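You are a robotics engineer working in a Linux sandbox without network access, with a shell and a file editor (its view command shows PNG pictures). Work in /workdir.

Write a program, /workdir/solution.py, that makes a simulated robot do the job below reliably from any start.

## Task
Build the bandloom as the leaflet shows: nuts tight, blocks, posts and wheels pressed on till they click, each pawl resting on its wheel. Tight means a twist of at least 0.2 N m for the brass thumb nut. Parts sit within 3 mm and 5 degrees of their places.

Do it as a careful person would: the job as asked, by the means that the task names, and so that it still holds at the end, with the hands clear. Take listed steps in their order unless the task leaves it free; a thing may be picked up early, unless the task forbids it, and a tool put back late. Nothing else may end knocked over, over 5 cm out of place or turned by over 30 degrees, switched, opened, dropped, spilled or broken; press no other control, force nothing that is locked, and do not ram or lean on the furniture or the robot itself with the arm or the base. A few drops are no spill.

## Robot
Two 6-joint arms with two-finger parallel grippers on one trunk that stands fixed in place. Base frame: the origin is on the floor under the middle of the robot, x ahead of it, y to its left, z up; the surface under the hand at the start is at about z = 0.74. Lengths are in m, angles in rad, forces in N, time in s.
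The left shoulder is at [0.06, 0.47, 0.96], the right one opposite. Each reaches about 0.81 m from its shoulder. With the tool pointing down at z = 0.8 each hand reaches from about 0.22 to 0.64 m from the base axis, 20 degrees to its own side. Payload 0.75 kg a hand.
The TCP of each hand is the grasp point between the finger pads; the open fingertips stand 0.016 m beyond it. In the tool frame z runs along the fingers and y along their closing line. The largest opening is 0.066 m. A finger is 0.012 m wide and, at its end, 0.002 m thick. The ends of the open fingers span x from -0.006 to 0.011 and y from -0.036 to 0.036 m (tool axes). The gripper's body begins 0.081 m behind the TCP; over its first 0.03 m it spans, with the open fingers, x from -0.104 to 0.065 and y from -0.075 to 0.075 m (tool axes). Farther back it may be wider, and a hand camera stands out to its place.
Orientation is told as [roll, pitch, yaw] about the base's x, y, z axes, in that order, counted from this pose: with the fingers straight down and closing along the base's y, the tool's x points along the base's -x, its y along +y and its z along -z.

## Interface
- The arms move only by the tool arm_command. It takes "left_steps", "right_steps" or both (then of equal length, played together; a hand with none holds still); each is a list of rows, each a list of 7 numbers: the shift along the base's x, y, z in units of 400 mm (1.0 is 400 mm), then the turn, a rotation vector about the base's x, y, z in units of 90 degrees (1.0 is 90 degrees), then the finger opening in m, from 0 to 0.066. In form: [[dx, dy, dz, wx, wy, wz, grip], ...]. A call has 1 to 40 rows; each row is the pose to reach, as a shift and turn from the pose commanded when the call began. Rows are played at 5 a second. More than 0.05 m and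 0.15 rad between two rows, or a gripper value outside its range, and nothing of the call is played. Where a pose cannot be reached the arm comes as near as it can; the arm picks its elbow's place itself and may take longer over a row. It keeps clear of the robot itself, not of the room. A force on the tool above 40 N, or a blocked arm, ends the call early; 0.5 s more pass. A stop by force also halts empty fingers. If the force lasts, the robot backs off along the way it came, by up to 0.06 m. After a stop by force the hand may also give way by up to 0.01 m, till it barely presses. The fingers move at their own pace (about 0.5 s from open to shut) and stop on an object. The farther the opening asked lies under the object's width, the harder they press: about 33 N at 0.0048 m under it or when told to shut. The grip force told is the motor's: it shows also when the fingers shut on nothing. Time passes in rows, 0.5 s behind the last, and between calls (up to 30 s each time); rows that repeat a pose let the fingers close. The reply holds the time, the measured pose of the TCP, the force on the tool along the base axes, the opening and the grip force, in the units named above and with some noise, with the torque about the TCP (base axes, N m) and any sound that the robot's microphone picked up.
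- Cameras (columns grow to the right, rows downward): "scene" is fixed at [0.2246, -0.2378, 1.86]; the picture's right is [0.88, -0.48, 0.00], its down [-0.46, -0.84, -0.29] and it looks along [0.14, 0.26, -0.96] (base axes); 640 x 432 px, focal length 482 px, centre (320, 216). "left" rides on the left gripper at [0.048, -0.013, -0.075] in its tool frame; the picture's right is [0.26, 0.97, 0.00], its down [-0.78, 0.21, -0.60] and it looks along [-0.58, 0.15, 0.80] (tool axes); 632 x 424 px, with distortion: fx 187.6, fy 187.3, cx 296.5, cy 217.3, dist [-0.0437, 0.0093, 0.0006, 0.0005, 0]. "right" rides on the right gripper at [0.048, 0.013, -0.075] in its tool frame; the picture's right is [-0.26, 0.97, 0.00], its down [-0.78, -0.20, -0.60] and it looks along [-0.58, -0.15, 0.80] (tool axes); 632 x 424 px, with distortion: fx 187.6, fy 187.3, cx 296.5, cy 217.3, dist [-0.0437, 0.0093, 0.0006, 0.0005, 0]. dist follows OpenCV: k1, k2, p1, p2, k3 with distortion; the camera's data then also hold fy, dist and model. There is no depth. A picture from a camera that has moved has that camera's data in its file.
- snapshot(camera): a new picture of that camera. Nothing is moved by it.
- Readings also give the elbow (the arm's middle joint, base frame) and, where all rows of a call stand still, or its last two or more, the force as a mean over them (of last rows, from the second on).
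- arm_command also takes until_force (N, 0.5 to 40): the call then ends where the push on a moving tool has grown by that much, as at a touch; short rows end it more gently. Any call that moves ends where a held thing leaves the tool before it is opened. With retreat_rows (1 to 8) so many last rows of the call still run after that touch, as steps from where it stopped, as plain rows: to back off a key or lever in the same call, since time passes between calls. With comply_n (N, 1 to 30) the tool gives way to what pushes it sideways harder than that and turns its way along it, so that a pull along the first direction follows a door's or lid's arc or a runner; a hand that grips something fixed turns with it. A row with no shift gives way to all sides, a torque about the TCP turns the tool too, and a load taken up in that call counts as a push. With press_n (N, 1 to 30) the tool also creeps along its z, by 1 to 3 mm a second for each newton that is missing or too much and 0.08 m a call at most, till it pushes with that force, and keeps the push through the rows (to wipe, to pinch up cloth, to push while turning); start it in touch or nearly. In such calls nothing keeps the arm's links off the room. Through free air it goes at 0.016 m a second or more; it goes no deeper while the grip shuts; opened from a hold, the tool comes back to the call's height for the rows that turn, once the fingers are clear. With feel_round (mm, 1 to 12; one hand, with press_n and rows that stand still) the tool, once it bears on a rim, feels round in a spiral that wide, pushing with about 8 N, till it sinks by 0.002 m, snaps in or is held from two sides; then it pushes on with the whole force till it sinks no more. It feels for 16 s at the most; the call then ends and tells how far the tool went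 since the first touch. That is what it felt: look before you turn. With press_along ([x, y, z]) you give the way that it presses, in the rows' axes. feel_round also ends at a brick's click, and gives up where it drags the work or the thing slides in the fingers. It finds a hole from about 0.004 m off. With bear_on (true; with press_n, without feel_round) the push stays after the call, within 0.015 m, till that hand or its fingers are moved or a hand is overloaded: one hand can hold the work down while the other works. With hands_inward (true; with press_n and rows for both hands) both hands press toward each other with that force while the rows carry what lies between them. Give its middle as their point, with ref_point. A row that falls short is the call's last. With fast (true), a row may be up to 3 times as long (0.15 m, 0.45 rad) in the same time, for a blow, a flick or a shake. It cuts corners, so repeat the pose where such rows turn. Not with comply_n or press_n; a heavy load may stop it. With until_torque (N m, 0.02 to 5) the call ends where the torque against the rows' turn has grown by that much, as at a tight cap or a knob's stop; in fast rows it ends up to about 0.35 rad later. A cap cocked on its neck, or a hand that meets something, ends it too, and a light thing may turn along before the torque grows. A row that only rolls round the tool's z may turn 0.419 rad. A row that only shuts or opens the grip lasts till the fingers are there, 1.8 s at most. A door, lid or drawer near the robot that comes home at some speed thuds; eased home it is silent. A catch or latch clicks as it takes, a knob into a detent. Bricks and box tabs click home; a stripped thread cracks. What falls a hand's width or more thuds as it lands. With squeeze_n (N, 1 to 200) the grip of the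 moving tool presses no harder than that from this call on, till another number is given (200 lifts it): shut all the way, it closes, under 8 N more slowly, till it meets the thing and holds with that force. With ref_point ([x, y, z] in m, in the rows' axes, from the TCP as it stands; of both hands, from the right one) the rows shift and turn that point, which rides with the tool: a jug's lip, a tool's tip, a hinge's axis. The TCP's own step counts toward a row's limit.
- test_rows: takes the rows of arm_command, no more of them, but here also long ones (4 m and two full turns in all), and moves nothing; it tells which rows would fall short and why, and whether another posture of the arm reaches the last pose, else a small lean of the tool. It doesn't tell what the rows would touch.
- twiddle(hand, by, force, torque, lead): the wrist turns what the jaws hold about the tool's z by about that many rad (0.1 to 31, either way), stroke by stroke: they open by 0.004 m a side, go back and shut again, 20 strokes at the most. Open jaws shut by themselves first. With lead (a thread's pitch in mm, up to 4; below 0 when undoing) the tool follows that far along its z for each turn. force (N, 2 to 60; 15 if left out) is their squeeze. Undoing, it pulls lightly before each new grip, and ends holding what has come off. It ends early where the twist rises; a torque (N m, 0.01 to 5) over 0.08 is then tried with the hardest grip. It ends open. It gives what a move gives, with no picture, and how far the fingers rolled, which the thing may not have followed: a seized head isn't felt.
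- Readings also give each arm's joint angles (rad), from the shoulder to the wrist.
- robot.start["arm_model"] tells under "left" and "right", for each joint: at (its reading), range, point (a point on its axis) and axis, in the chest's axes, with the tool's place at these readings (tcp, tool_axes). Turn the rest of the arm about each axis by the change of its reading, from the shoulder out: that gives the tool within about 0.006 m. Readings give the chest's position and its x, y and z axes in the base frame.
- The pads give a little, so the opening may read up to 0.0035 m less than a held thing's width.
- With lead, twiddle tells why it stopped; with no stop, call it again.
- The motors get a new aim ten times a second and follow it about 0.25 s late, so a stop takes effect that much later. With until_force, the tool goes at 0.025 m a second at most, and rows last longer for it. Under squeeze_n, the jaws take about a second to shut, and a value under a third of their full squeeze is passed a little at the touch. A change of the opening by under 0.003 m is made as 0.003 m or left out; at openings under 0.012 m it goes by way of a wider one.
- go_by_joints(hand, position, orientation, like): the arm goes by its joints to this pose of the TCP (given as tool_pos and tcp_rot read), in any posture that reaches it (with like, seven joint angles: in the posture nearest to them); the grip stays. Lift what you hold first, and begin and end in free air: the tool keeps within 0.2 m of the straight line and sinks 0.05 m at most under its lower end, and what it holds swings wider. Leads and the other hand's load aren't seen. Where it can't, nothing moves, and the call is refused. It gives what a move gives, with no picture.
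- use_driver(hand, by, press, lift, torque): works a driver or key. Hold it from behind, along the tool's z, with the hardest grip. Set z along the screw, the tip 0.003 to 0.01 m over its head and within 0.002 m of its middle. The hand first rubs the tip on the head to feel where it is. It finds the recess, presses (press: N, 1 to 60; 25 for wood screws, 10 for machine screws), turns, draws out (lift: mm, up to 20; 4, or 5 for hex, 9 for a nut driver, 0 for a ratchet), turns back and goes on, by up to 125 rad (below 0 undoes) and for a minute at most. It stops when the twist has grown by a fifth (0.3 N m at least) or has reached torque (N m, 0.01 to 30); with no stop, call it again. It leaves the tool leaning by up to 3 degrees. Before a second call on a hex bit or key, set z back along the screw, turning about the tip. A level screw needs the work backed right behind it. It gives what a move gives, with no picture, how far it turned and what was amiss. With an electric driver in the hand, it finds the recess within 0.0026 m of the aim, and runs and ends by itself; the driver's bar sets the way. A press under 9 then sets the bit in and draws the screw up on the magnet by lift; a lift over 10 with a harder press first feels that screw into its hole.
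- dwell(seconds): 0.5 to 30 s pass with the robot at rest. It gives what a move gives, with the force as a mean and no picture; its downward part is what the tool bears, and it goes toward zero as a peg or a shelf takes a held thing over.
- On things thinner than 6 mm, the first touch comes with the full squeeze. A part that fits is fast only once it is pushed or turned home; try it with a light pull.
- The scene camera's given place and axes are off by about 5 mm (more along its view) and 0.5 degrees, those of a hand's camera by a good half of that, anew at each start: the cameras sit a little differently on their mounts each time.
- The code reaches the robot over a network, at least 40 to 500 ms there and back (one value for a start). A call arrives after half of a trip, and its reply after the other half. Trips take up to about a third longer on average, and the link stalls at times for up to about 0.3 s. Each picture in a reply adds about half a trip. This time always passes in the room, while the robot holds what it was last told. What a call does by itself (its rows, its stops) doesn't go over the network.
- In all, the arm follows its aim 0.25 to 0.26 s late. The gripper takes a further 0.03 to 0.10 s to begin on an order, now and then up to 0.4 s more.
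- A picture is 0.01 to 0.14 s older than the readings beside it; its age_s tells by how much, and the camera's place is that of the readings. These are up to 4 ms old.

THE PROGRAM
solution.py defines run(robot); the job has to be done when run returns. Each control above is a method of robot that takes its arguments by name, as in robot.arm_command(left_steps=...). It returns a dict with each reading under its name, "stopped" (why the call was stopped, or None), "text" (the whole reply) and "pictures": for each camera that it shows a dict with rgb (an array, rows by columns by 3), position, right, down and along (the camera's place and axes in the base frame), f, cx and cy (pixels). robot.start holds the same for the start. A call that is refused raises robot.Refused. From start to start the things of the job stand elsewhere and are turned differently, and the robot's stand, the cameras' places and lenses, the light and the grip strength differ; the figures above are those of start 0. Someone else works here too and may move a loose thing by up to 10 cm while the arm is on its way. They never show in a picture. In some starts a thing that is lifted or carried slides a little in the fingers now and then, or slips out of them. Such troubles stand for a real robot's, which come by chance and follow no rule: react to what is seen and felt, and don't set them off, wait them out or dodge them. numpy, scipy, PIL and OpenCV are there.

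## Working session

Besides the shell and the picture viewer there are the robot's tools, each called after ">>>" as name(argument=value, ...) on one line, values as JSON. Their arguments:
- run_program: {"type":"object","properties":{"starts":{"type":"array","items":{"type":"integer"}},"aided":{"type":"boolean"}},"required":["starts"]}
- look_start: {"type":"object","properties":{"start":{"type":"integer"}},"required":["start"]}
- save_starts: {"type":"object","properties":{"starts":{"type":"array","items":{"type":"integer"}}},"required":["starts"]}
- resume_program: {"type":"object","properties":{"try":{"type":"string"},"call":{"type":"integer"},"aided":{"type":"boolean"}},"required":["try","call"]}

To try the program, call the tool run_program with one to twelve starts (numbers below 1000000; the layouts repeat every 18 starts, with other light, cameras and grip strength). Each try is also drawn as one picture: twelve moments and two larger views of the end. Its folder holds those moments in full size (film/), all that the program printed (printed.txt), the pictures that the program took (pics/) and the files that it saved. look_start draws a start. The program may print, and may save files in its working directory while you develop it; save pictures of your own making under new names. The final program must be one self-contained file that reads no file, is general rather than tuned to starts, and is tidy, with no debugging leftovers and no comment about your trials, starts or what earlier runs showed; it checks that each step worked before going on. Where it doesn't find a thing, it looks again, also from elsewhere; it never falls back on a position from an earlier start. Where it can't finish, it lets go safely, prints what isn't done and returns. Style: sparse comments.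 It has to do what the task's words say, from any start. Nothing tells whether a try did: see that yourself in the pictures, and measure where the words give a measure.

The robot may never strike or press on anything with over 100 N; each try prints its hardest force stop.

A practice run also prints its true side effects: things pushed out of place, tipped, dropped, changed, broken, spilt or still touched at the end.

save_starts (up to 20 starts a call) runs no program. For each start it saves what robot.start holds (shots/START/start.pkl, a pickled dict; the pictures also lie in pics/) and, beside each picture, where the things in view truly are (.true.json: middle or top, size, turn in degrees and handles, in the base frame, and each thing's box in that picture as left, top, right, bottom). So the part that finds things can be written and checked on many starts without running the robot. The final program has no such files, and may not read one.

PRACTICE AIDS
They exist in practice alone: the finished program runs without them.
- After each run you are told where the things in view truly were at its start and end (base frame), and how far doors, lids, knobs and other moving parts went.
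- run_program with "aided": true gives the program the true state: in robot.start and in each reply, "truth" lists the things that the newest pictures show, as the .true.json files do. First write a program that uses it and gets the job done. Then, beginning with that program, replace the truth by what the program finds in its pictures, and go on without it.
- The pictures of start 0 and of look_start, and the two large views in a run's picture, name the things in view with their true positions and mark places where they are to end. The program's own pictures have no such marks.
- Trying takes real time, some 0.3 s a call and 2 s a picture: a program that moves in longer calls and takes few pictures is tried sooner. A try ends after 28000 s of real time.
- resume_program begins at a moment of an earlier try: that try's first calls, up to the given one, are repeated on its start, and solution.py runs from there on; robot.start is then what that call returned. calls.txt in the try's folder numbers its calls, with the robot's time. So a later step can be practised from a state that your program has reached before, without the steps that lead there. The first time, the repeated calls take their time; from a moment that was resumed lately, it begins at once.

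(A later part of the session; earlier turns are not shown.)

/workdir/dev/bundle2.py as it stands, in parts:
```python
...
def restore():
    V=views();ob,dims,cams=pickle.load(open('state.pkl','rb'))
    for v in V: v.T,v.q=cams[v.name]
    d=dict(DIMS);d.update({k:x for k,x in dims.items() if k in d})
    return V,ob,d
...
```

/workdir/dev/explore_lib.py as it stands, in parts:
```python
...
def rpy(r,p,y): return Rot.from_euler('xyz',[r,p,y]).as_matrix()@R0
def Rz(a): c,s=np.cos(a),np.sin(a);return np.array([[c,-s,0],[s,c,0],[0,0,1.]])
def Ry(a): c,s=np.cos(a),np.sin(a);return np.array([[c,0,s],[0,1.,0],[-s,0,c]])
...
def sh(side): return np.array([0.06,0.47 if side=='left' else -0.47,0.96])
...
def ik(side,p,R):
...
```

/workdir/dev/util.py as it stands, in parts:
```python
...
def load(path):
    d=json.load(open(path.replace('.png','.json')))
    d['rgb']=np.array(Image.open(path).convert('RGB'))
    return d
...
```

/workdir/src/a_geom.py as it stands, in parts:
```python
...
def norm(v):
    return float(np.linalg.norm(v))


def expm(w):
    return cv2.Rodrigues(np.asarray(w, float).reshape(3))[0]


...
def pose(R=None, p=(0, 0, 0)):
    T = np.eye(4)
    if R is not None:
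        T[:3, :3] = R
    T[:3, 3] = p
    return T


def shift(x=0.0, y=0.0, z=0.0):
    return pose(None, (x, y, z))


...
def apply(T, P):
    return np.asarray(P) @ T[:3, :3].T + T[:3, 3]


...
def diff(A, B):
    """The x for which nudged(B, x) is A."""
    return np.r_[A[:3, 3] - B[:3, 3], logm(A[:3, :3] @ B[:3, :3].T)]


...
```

View /workdir/pics/m.png

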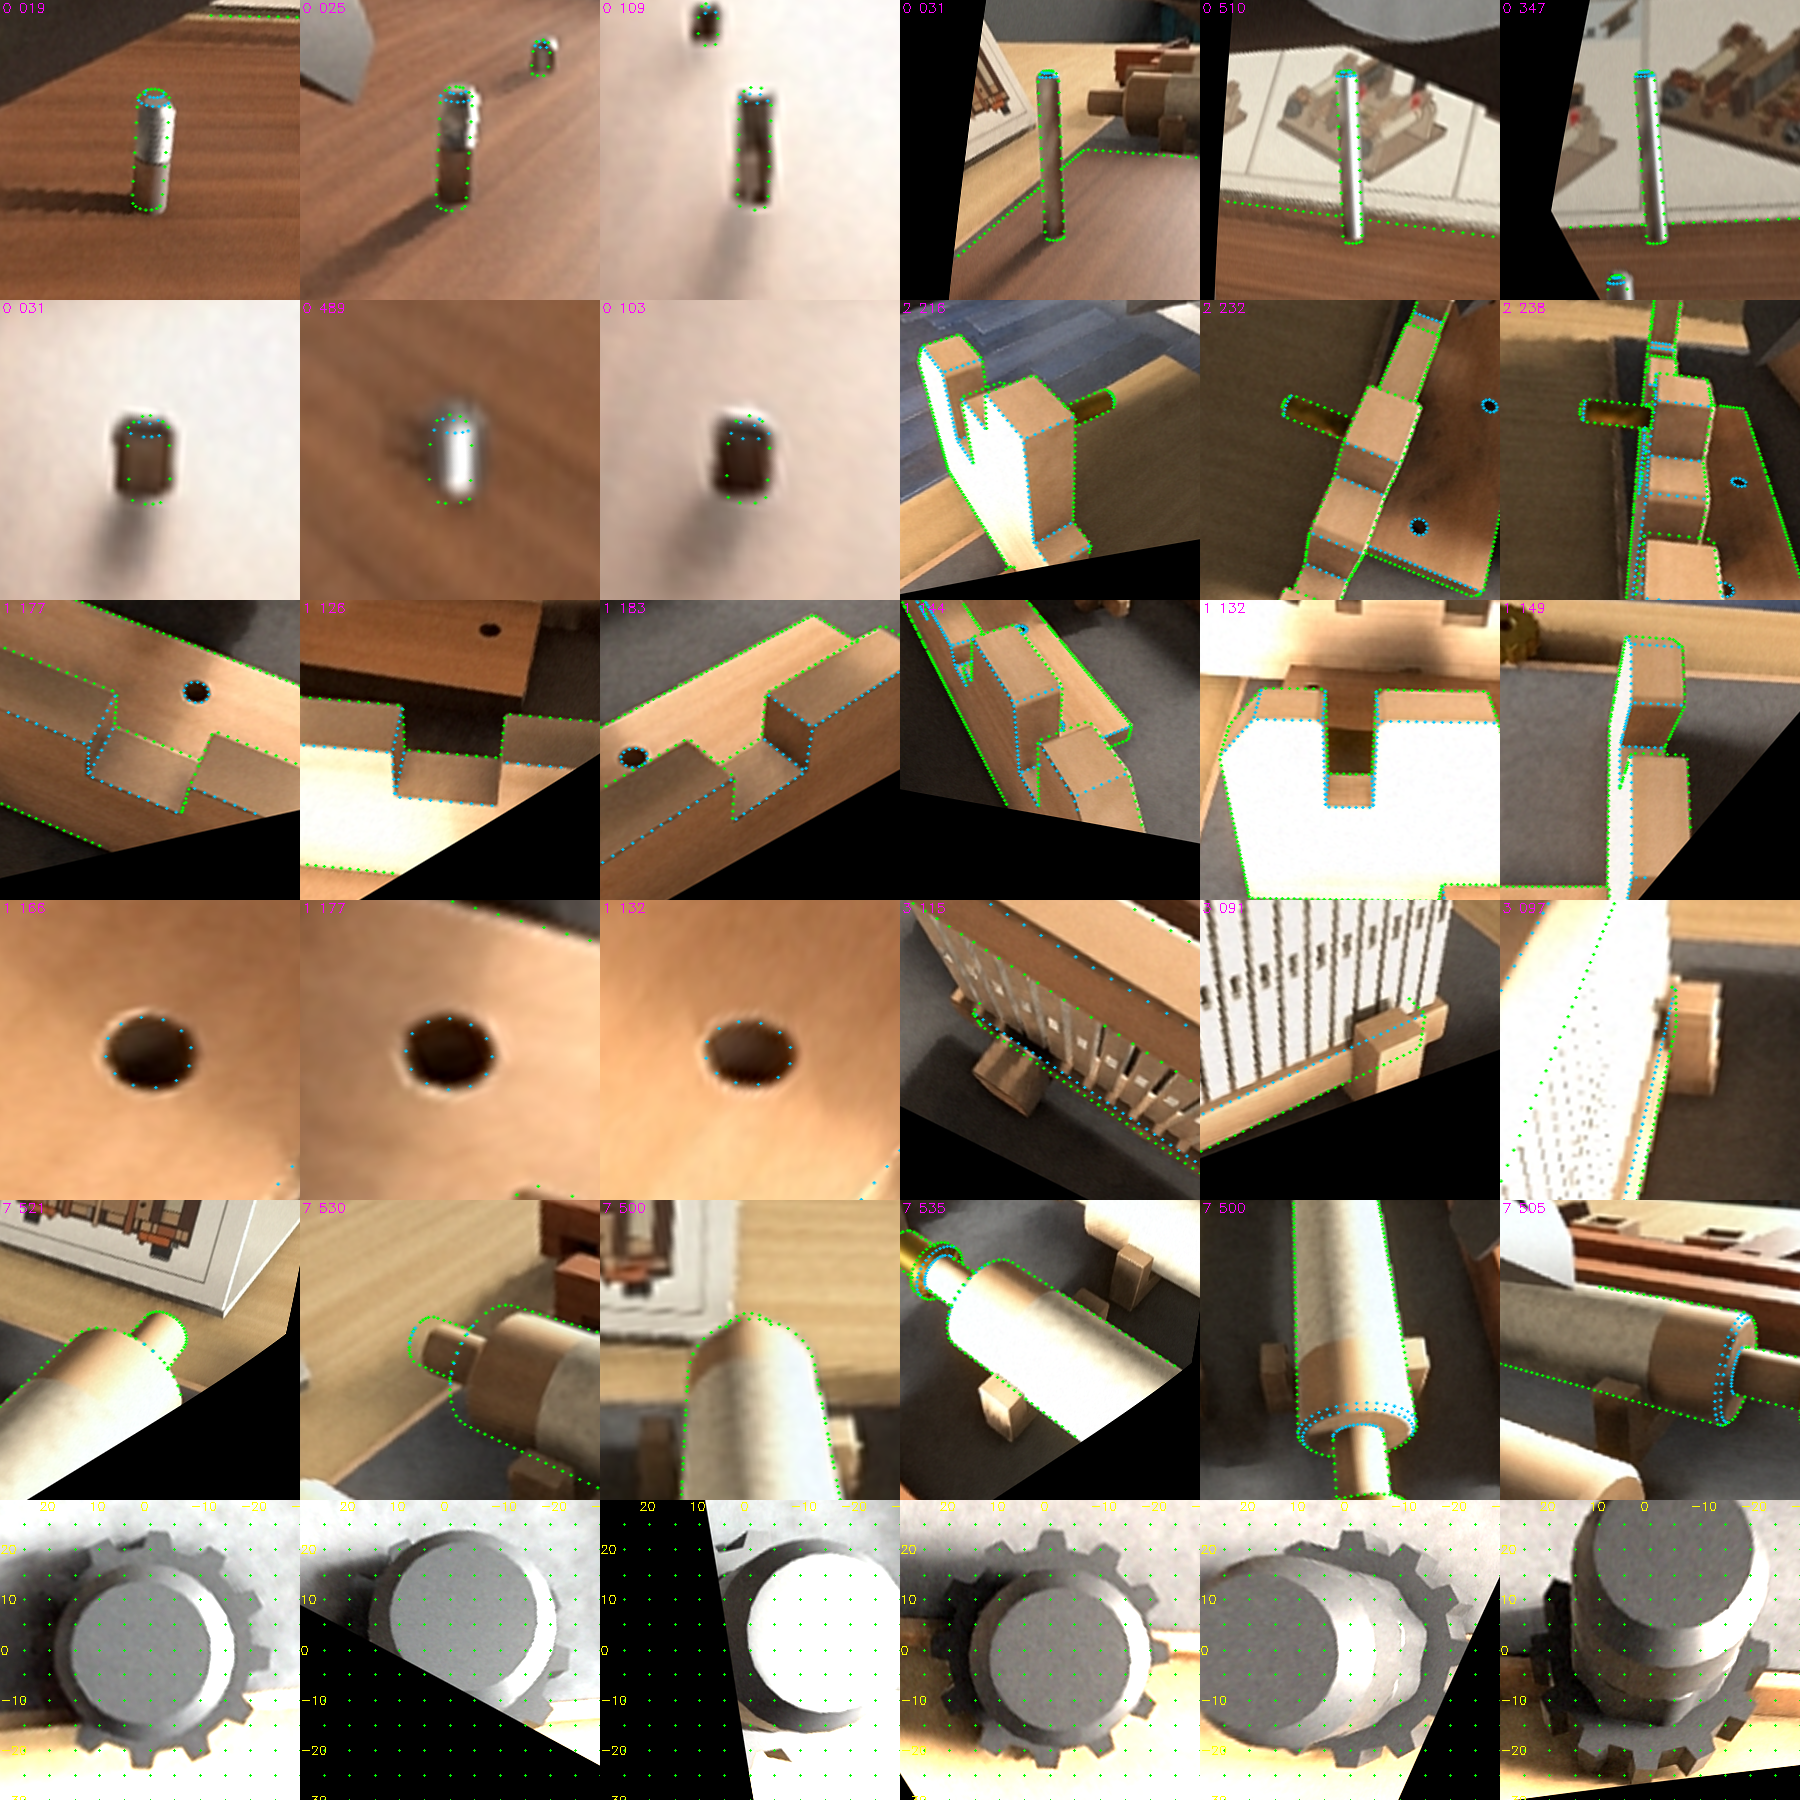

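```bash
cd /workdir/dev
cat > kinfit.py <<'E'
from bundle2 import *
from explore_lib import Rz,Ry,sh
from scipy.optimize import least_squares
V,ob,dims=restore()
LOG=pickle.load(open('../runs/006_start0/log.pkl','rb'))
def chain(side,q):
    A=Rz(q[0])@Ry(q[1]);B=A@Ry(q[2]);C=B@Rz(q[3]);Dd=C@Ry(q[4]);R=Dd@Rz(q[5])
    s=sh(side);e=s+A@[.06,0,.3];w=e+B[:,2]*.3;p=w+R[:,2]*.2
    ax=np.array([EZ,A[:,1],B[:,1],B[:,2],C[:,1],R[:,2]]);pt=np.array([s,s,e,w,w,w])
    return pose(R,p),ax,pt
def grav(side,q):
    T,ax,pt=chain(side,q);R=T[:3,:3]
    ms=[(1,.8,(pt[1]+pt[2])/2+(pt[2]-pt[1])*.2),(2,.7,(pt[2]+pt[3])/2),(5,.9,pt[3]+R@[-.01,0,.08])]
    return np.array([sum(ax[i]@np.cross(c-pt[i],-9.81*m*EZ) for l,m,c in ms if l>=i) for i in range(6)])
data={}
for side in('left','right'):
    rows=[]
    for v in V:
        if v.side!=side or v.q<.58: continue
        L=[(norm(apply(pose(rpy(*o[side+'_tcp_rot']),o[side+'_tool_pos']),np.array([.048,-.013 if side=='left' else .013,-.075]))-v.T0[:3,3]),i) for i,(s,p,R,o) in enumerate(LOG) if s==side]
        d,i=min(L);o=LOG[i][3];Tt=pose(rpy(*o[side+'_tcp_rot']),o[side+'_tool_pos'])
        qm=np.array(o[side+'_joint angles'])[[0,1,3,4,5,6]]*([-1,1,1,-1,1,-1] if side=='left' else 1)
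        rows.append((v,Tt,qm,ik(side,LOG[i][1],LOG[i][2]),d))
    C=np.mean([inv(r[1])@r[0].T0 for r in rows],0);u,_,vv=np.linalg.svd(C[:3,:3]);C[:3,:3]=u@vv
    print(side,len(rows),C,max(r[4] for r in rows))
    data[side]=rows,C
    qs=[ik(side,*(lambda T:(T[:3,3],T[:3,:3]))(r[0].T0@inv(C))) for r in rows];qs=[a if a is not None else r[2] for a,r in zip(qs,rows)]
    print('q ik - q read',np.std([a-r[2] for a,r in zip(qs,rows)],0),np.mean([a-r[2] for a,r in zip(qs,rows)],0))
    G=[grav(side,q) for q in qs]
    def pred(x,i):
        q=qs[i]+x[:6]+x[12:18]*G[i]+x[18:24]*np.tanh(G[i]/.05)+x[24:30]*np.sin(qs[i])+x[30:36]*np.cos(qs[i])+x[42:48]*np.tanh((rows[i][3]-qs[i])/.002)
        T=chain(side,q)[0];s=sh(side)
        T=shift(*(s+x[36:39]))@pose(expm(x[39:42]))@shift(*-s)@T
        return T@C@pose(expm(x[9:12]),x[6:9])
    def res(x,sig): return np.r_[np.concatenate([diff(r[0].T,pred(x,i))/([.0005]*3+[.003]*3) for i,r in enumerate(rows)]),x/sig]
    for name,on in [('off',[0]),('grav',[0,1]),('grav+play',[0,1,2]),('grav+ecc',[0,1,3]),('grav+base',[0,1,4]),('grav+drive',[0,1,5]),('all',[0,1,2,3,4,5])]:
        sig=np.full(48,1e-6);sig[:6]=.03;sig[6:9]=.003;sig[9:12]=.006
        if 1 in on: sig[12:18]=.02
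        if 2 in on: sig[18:24]=.01
        if 3 in on: sig[24:36]=.01
        if 4 in on: sig[36:39]=.003;sig[39:42]=.01
        if 5 in on: sig[42:48]=.01
        x=least_squares(res,np.zeros(48),args=(sig,),loss='soft_l1',x_scale=sig,max_nfev=15).x
        r=np.array([diff(r[0].T,pred(x,i)) for i,r in enumerate(rows)])
        print(name,(np.median(abs(r[:,:3]),0)*1480).round(2),np.degrees(np.median(abs(r[:,3:]),0)*1.48).round(2))
        if name in('grav','all'): print((x*1000).round(1).reshape(-1,6))
    J=[]
    for i,r in enumerate(rows):
        T=r[0].T@inv(C@pose(expm(x[9:12]),x[6:9]));q=ik(side,T[:3,3],T[:3,:3])
        if q is not None: J.append(np.r_[qs[i],q-qs[i],G[i]])
    np.save('J_%s.npy'%side,J)
E
python3 kinfit.py
```

```text
left 47 [[ 0.256  -0.7756 -0.5769  0.0483]
 [ 0.9667  0.2052  0.1531 -0.0126]
 [-0.0004 -0.5969  0.8023 -0.0746]
 [ 0.      0.      0.      1.    ]] 0.001442037718690566
q ik - q read [0.0012 0.001  0.0019 0.0016 0.0012 0.0018] [ 0.0012 -0.0029  0.004   0.0012 -0.0005 -0.0007]
off [0.38 0.42 0.41] [0.21 0.13 0.09]
grav [0.51 0.31 0.4 ] [0.18 0.11 0.09]
[[ 18.6  -0.1   4.5 -49.5  -5.9   9.5]
 [  0.3  -0.    1.    6.7  -3.6  -2. ]
 [ -0.    0.1  -0.5  -7.8  -3.4   2. ]
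 [ -0.   -0.    0.   -0.   -0.    0. ]
 [  0.    0.    0.    0.   -0.    0. ]
 [ -0.   -0.    0.    0.    0.   -0. ]
 [ -0.    0.   -0.    0.   -0.    0. ]
 [ -0.   -0.   -0.    0.    0.    0. ]]
grav+play [0.51 0.32 0.4 ] [0.19 0.11 0.09]
grav+ecc [0.41 0.37 0.48] [0.18 0.08 0.09]
grav+base [0.35 0.27 0.3 ] [0.1  0.1  0.06]
grav+drive [0.56 0.35 0.39] [0.18 0.1  0.09]
all [0.35 0.22 0.3 ] [0.1  0.09 0.07]
[[ 16.9  11.4   5.  -50.3  -8.5   7.9]
 [  0.1   0.1   1.1   5.8  -2.9  -1.6]
 [  0.   -0.1  -0.4  -1.5  -3.2   0.7]
 [ -0.    1.2   0.5  -0.4   0.5   0.2]
 [  0.7  -1.2  -0.5  -0.1  -0.1   0.2]
 [ -2.5  -0.7   1.3   0.5   1.3  -0.2]
 [  0.1   1.2   0.3  -1.3 -10.2   1.7]
 [ -0.2   0.1   0.1  -0.4   0.1   0.2]]
right 55 [[-0.2558 -0.7757 -0.5769  0.0482]
 [ 0.9667 -0.2053 -0.1526  0.0128]
 [-0.     -0.5967  0.8024 -0.0746]
 [ 0.      0.      0.      1.    ]] 0.002221919383162811
q ik - q read [0.0013 0.0018 0.0036 0.003  0.0026 0.0044] [-0.0011 -0.0046  0.0076  0.     -0.0019  0.0002]
off [2.09 3.32 1.18] [0.32 0.66 0.23]
grav [1.79 3.11 0.93] [0.37 0.48 0.15]
[[ -7.   36.4 -28.1  -4.1  51.4  -9.4]
 [  1.7   4.9   4.4  12.5   0.3  -0.6]
 [  0.   -1.1  -2.2 -27.1 -17.2  11.8]
 [  0.    0.   -0.    0.    0.    0. ]
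 [ -0.   -0.   -0.   -0.   -0.   -0. ]
 [  0.    0.   -0.    0.    0.   -0. ]
 [  0.    0.    0.    0.    0.   -0. ]
 [ -0.    0.    0.    0.    0.   -0. ]]
grav+play [1.86 3.07 0.94] [0.37 0.46 0.12]
grav+ecc [1.13 1.57 0.67] [0.31 0.39 0.37]
grav+base [0.25 0.28 0.39] [0.18 0.13 0.08]
grav+drive [1.68 2.86 0.9 ] [0.36 0.46 0.19]
all [0.27 0.32 0.41] [0.19 0.12 0.06]
[[-0.9  1.3 -0.4 -5.8 43.2 -3. ]
 [ 1.4  1.1  7.3 -0.3 -2.  -1.9]
 [ 0.  -0.2  0.9 -3.1  0.3 -0.2]
 [-0.   0.1 -0.   0.6 -0.5 -0.7]
 [-0.2 -1.9 -2.6 -1.4  0.1 -1.3]
 [ 3.4 -0.9 -0.7  1.4  0.3 -0.4]
 [ 8.9  0.4  2.  -1.   7.  -0.1]
 [-0.   0.1  0.2  0.2  0.3 -0.2]]
```

```bash
cd /workdir && ls -la . src dev && cat src/a_geom.py
```

```text
.:
total 44
drwxr-xr-x  8 agent agent 4096 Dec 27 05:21 .
drwxr-xr-x 22 root  root  4096 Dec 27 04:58 ..
drwxr-xr-x  2 agent agent 4096 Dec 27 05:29 dev
drwxr-xr-x  2 agent agent 4096 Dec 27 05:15 pics
drwxr-xr-x  7 agent agent 4096 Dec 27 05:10 runs
drwxr-xr-x 20 agent agent 4096 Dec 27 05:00 shots
-rw-r--r--  1 agent agent 6595 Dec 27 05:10 solution.py
drwxr-xr-x  2 agent agent 4096 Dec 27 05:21 src
drwxr-xr-x  3 agent agent 4096 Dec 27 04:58 start0

dev:
total 148
drwxr-xr-x 2 agent agent  4096 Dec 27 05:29 .
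drwxr-xr-x 8 agent agent  4096 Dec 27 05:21 ..
-rw-r--r-- 1 agent agent  6896 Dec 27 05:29 J_left.npy
-rw-r--r-- 1 agent agent  7760 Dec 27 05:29 J_right.npy
-rw-r--r-- 1 agent agent  3035 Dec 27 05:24 b0.txt
-rw-r--r-- 1 agent agent  3033 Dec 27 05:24 b1.txt
-rw-r--r-- 1 agent agent  4357 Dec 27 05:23 bundle.py
-rw-r--r-- 1 agent agent  3794 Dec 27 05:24 bundle2.py
-rw-r--r-- 1 agent agent 12189 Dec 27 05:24 cams0.pkl
-rw-r--r-- 1 agent agent 12190 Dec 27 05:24 cams1.pkl
-rw-r--r-- 1 agent agent  3189 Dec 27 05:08 explore_lib.py
-rw-r--r-- 1 agent agent  2219 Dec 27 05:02 kin.py
-rw-r--r-- 1 agent agent  3140 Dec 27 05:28 kinfit.py
-rw-r--r-- 1 agent agent  2695 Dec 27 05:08 leaf.py
-rw-r--r-- 1 agent agent  1749 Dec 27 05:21 lib0.py
-rw-r--r-- 1 agent agent   855 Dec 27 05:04 mont.py
-rw-r--r-- 1 agent agent  5663 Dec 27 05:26 param_parts.py
-rw-r--r-- 1 agent agent  1751 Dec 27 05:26 r2.py
-rw-r--r-- 1 agent agent  1559 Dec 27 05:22 scene0.py
-rw-r--r-- 1 agent agent  1340 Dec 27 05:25 show.py
-rw-r--r-- 1 agent agent 29573 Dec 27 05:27 state.pkl
-rw-r--r-- 1 agent agent  1125 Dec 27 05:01 util.py

src:
total 36
drwxr-xr-x 2 agent agent 4096 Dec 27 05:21 .
drwxr-xr-x 8 agent agent 4096 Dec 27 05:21 ..
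-rw-r--r-- 1 agent agent 8598 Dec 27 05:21 a_geom.py
-rw-r--r-- 1 agent agent 5679 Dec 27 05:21 b_parts.py
-rw-r--r-- 1 agent agent 6226 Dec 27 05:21 c_see.py
"""Builds the bandloom: the left arm assembles, the right arm feeds parts and steadies the work.

Parts are found by fitting their edge models to the pictures. Lengths are in metres, shapes are given in millimetres.
"""
import itertools

import cv2
import numpy as np
from scipy.spatial import ConvexHull
from scipy.spatial.transform import Rotation

MM = 1e-3
PI = np.pi
EX, EY, EZ = np.eye(3)


# ---------------------------------------------------------------- rigid motions

def unit(v):
    v = np.asarray(v, float)
    return v / np.maximum(np.linalg.norm(v, axis=-1, keepdims=True), 1e-12)


def norm(v):
    return float(np.linalg.norm(v))


def expm(w):
    return cv2.Rodrigues(np.asarray(w, float).reshape(3))[0]


def logm(R):
    return Rotation.from_matrix(R).as_rotvec()


def pose(R=None, p=(0, 0, 0)):
    T = np.eye(4)
    if R is not None:
        T[:3, :3] = R
    T[:3, 3] = p
    return T


def shift(x=0.0, y=0.0, z=0.0):
    return pose(None, (x, y, z))


def turn(axis, angle):
    return pose(expm(np.asarray(axis, float) * angle))


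def inv(T):
    return pose(T[:3, :3].T, -T[:3, :3].T @ T[:3, 3])


def apply(T, P):
    return np.asarray(P) @ T[:3, :3].T + T[:3, 3]


def moved(T, d):
    return pose(T[:3, :3], T[:3, 3] + d)


def nudged(T, x):
    """T shifted by x[:3] and turned by x[3:] about its own origin, both in world axes."""
    return pose(expm(x[3:]) @ T[:3, :3], T[:3, 3] + x[:3])


def diff(A, B):
    """The x for which nudged(B, x) is A."""
    return np.r_[A[:3, 3] - B[:3, 3], logm(A[:3, :3] @ B[:3, :3].T)]


def between(A, B, s):
    return nudged(A, diff(B, A) * s)


def wrap(a):
    return (a + PI) % (2 * PI) - PI


def heading(v):
    return float(np.arctan2(v[1], v[0]))


# ---------------------------------------------------------------- shapes

UPRIGHT = turn(EX, PI / 2)


class Shape:
    """Convex pieces for sight lines and collisions, and sampled edges for matching pictures."""

    def __init__(self, step=2.0):
        self.step = step
        self.hulls, self.rows, self.lines = [], [], 0

    def count(self, length):
        return max(1, int(round(length / self.step)))

    def edge(self, a, b, n1, n2, smooth=False, line=None):
        n = self.count(norm(b - a) / MM)
        self.lines += line is None
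        P = a + (np.arange(n)[:, None] + 0.5) / n * (b - a)
        rest = np.r_[unit(b - a), n1, n2, smooth, self.lines, norm(b - a) / n]
        self.rows.append(np.c_[P, np.tile(rest, (n, 1))])

    def prism(self, outline, z0, z1, at=np.eye(4), solid=True, hole=False):
        """A counter-clockwise outline drawn out from z0 to z1."""
        Q = np.array(outline, float)
        lo, hi = (apply(at, np.c_[Q, np.full(len(Q), z)] * MM) for z in (z0, z1))
        up = at[:3, 2]
        N = np.cross(unit(np.roll(lo, -1, 0) - lo), up) * (-1 if hole else 1)
        for P, cap in ((lo, -up), (hi, up)):
            for i in range(len(Q)):
                self.edge(P[i], P[(i + 1) % len(Q)], N[i], cap, line=None if N[i] @ N[i - 1] < 0.9 or i == 0 else 0)
        for i in range(len(Q)):
            self.edge(lo[i], hi[i], N[i - 1], N[i], smooth=N[i] @ N[i - 1] > 0.9)
        if solid and not hole:
            for piece in convex_pieces(Q):
                self.hulls.append(np.r_[lo[piece], hi[piece]])
        return self

    def box(self, x0, x1, y0, y1, z0, z1, at=np.eye(4), **how):
        return self.prism([(x0, y0), (x1, y0), (x1, y1), (x0, y1)], z0, z1, at, **how)

    def lathe(self, profile, at=np.eye(4), solid=True):
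        """A profile of (radius, height) pairs, from the bottom up, turned round z."""
        Q = np.array(profile, float)
        n = int(np.clip(8 * round(Q[:, 0].max() / 2.5), 16, 40))
        D = unit(np.diff(np.r_[[[0, Q[0, 1]]], Q, [[0, Q[-1, 1]]]], axis=0))

        def ring(r, z, a, origin=1.0):
            return np.c_[r * np.cos(a), r * np.sin(a), np.full(len(a), z)] @ at[:3, :3].T + at[:3, 3] * origin

        a = np.arange(n + 1) * 2 * PI / n
        N = [ring(d[1], -d[0], a + PI / n, 0.0) for d in D]
        rings = [ring(r * MM * (1 + 3.3 / n ** 2), z * MM, a) for r, z in Q]
        for k, P in enumerate(rings):
            for i in range(n):
                self.edge(P[i], P[i + 1], N[k][i], N[k + 1][i], line=0 if i else None)
            if k and Q[k, 1] > Q[k - 1, 1] + 0.01:
                for i in range(n):
                    self.edge(rings[k - 1][i + 1], P[i + 1], N[k][i], N[k][i + 1], smooth=True)
                if solid:
                    self.hulls.append(np.r_[rings[k - 1][:n:n // 8], P[:n:n // 8]] if n < 24 else
                                      np.concatenate([ring(r * MM, z * MM, np.arange(12) * PI / 6) for r, z in Q[k - 1:k + 1]]))
        return self

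    def circle(self, r, z, at=np.eye(4), facing=1):
        """The mouth of a hole."""
        a = np.arange(13) * PI / 6
        P = apply(at, np.c_[r * 1.023 * np.cos(a), r * 1.023 * np.sin(a), np.full(13, z)] * MM)
        for i in range(12):
            self.edge(P[i], P[i + 1], at[:3, 2] * facing, at[:3, 2] * facing, line=0 if i else None)
        return self

    def solid(self, points, at=np.eye(4)):
        self.hulls.append(apply(at, np.array(points, float) * MM))
        return self

    def done(self):
        E = np.concatenate(self.rows) if self.rows else np.zeros((0, 15))
        self.P, self.T, self.N1, self.N2 = (E[:, i:i + 3] for i in (0, 3, 6, 9))
        self.smooth, self.line, self.length = E[:, 12] > 0, E[:, 13].astype(int), E[:, 14]
        planes = [ConvexHull(h).equations for h in self.hulls]
        planes = [p[np.unique(p.round(5), axis=0, return_index=True)[1]] for p in planes]
        self.planes = np.concatenate(planes).astype(np.float32)
        self.first = np.cumsum([0] + [len(p) for p in planes[:-1]])
        self.corners = np.concatenate(self.hulls)
        self.corners = self.corners[ConvexHull(self.corners).vertices]
        self.lo, self.hi = self.corners.min(0), self.corners.max(0)
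        self.middle = (self.lo + self.hi) / 2
        self.radius = np.linalg.norm(self.corners - self.middle, axis=1).max()
        return self

    def distance(self, P):
        """A lower bound of each point's distance to the shape, negative inside."""
        d = self.planes[:, :3] @ P.T.astype(np.float32) + self.planes[:, 3:]
        return np.maximum.reduceat(d, self.first, axis=0).min(0)

    def hides(self, P, eye, grow=-0.00025):
        """Which of the sight lines from the eye to P pass through the shape."""
        out = np.zeros(len(P), bool)
        ray = P - eye
        with np.errstate(divide='ignore', invalid='ignore'):
            u, v = (self.lo - abs(grow) - eye) / ray, (self.hi + abs(grow) - eye) / ray
            near = np.flatnonzero(np.fmax(np.minimum(u, v).max(1), 0) < np.fmin(np.maximum(u, v).min(1), 1))
            if len(near):
                a = (self.planes[:, :3] @ eye + self.planes[:, 3] - grow).astype(np.float32)[:, None]
                b = self.planes[:, :3] @ ray[near].T.astype(np.float32) + np.float32(1e-12)
                t = -a / b
                enter = np.maximum.reduceat(np.where(b < 0, t, 0), self.first, axis=0)
                leave = np.minimum.reduceat(np.where(b > 0, t, 1), self.first, axis=0)
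                out[near] = (np.maximum(enter, 0) < np.minimum(leave, 1)).any(0)
        return out


def convex_pieces(Q):
    """Index lists of convex polygons that tile the counter-clockwise outline Q."""
    def bend(a, b, c):
        return (b[0] - a[0]) * (c[1] - b[1]) - (b[1] - a[1]) * (c[0] - b[0])

    def convex(ids):
        return all(bend(Q[ids[i - 2]], Q[ids[i - 1]], Q[ids[i]]) > -1e-9 for i in range(len(ids)))

    left, pieces = list(range(len(Q))), []
    while not convex(left):
        ears = []
        for i in range(len(left)):
            a, b, c = ids = left[i - 1], left[i], left[(i + 1) % len(left)]
            if bend(Q[a], Q[b], Q[c]) > 1e-9 and not any(
                    min(bend(Q[a], Q[b], Q[j]), bend(Q[b], Q[c], Q[j]), bend(Q[c], Q[a], Q[j])) > -1e-9
                    for j in left if j not in ids):
                ears.append((norm(Q[a] - Q[c]), list(ids)))
        pieces.append(min(ears)[1])
        left.remove(pieces[-1][1])
    pieces.append(left)
    merged = True
    while merged:
        merged = False
        for a, b in itertools.combinations(pieces, 2):
            both = sorted(set(a + b))
            if len(both) == len(a) + len(b) - 2 and convex(both):
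                pieces = [p for p in pieces if p is not a and p is not b] + [both]
                merged = True
                break
    return pieces
```

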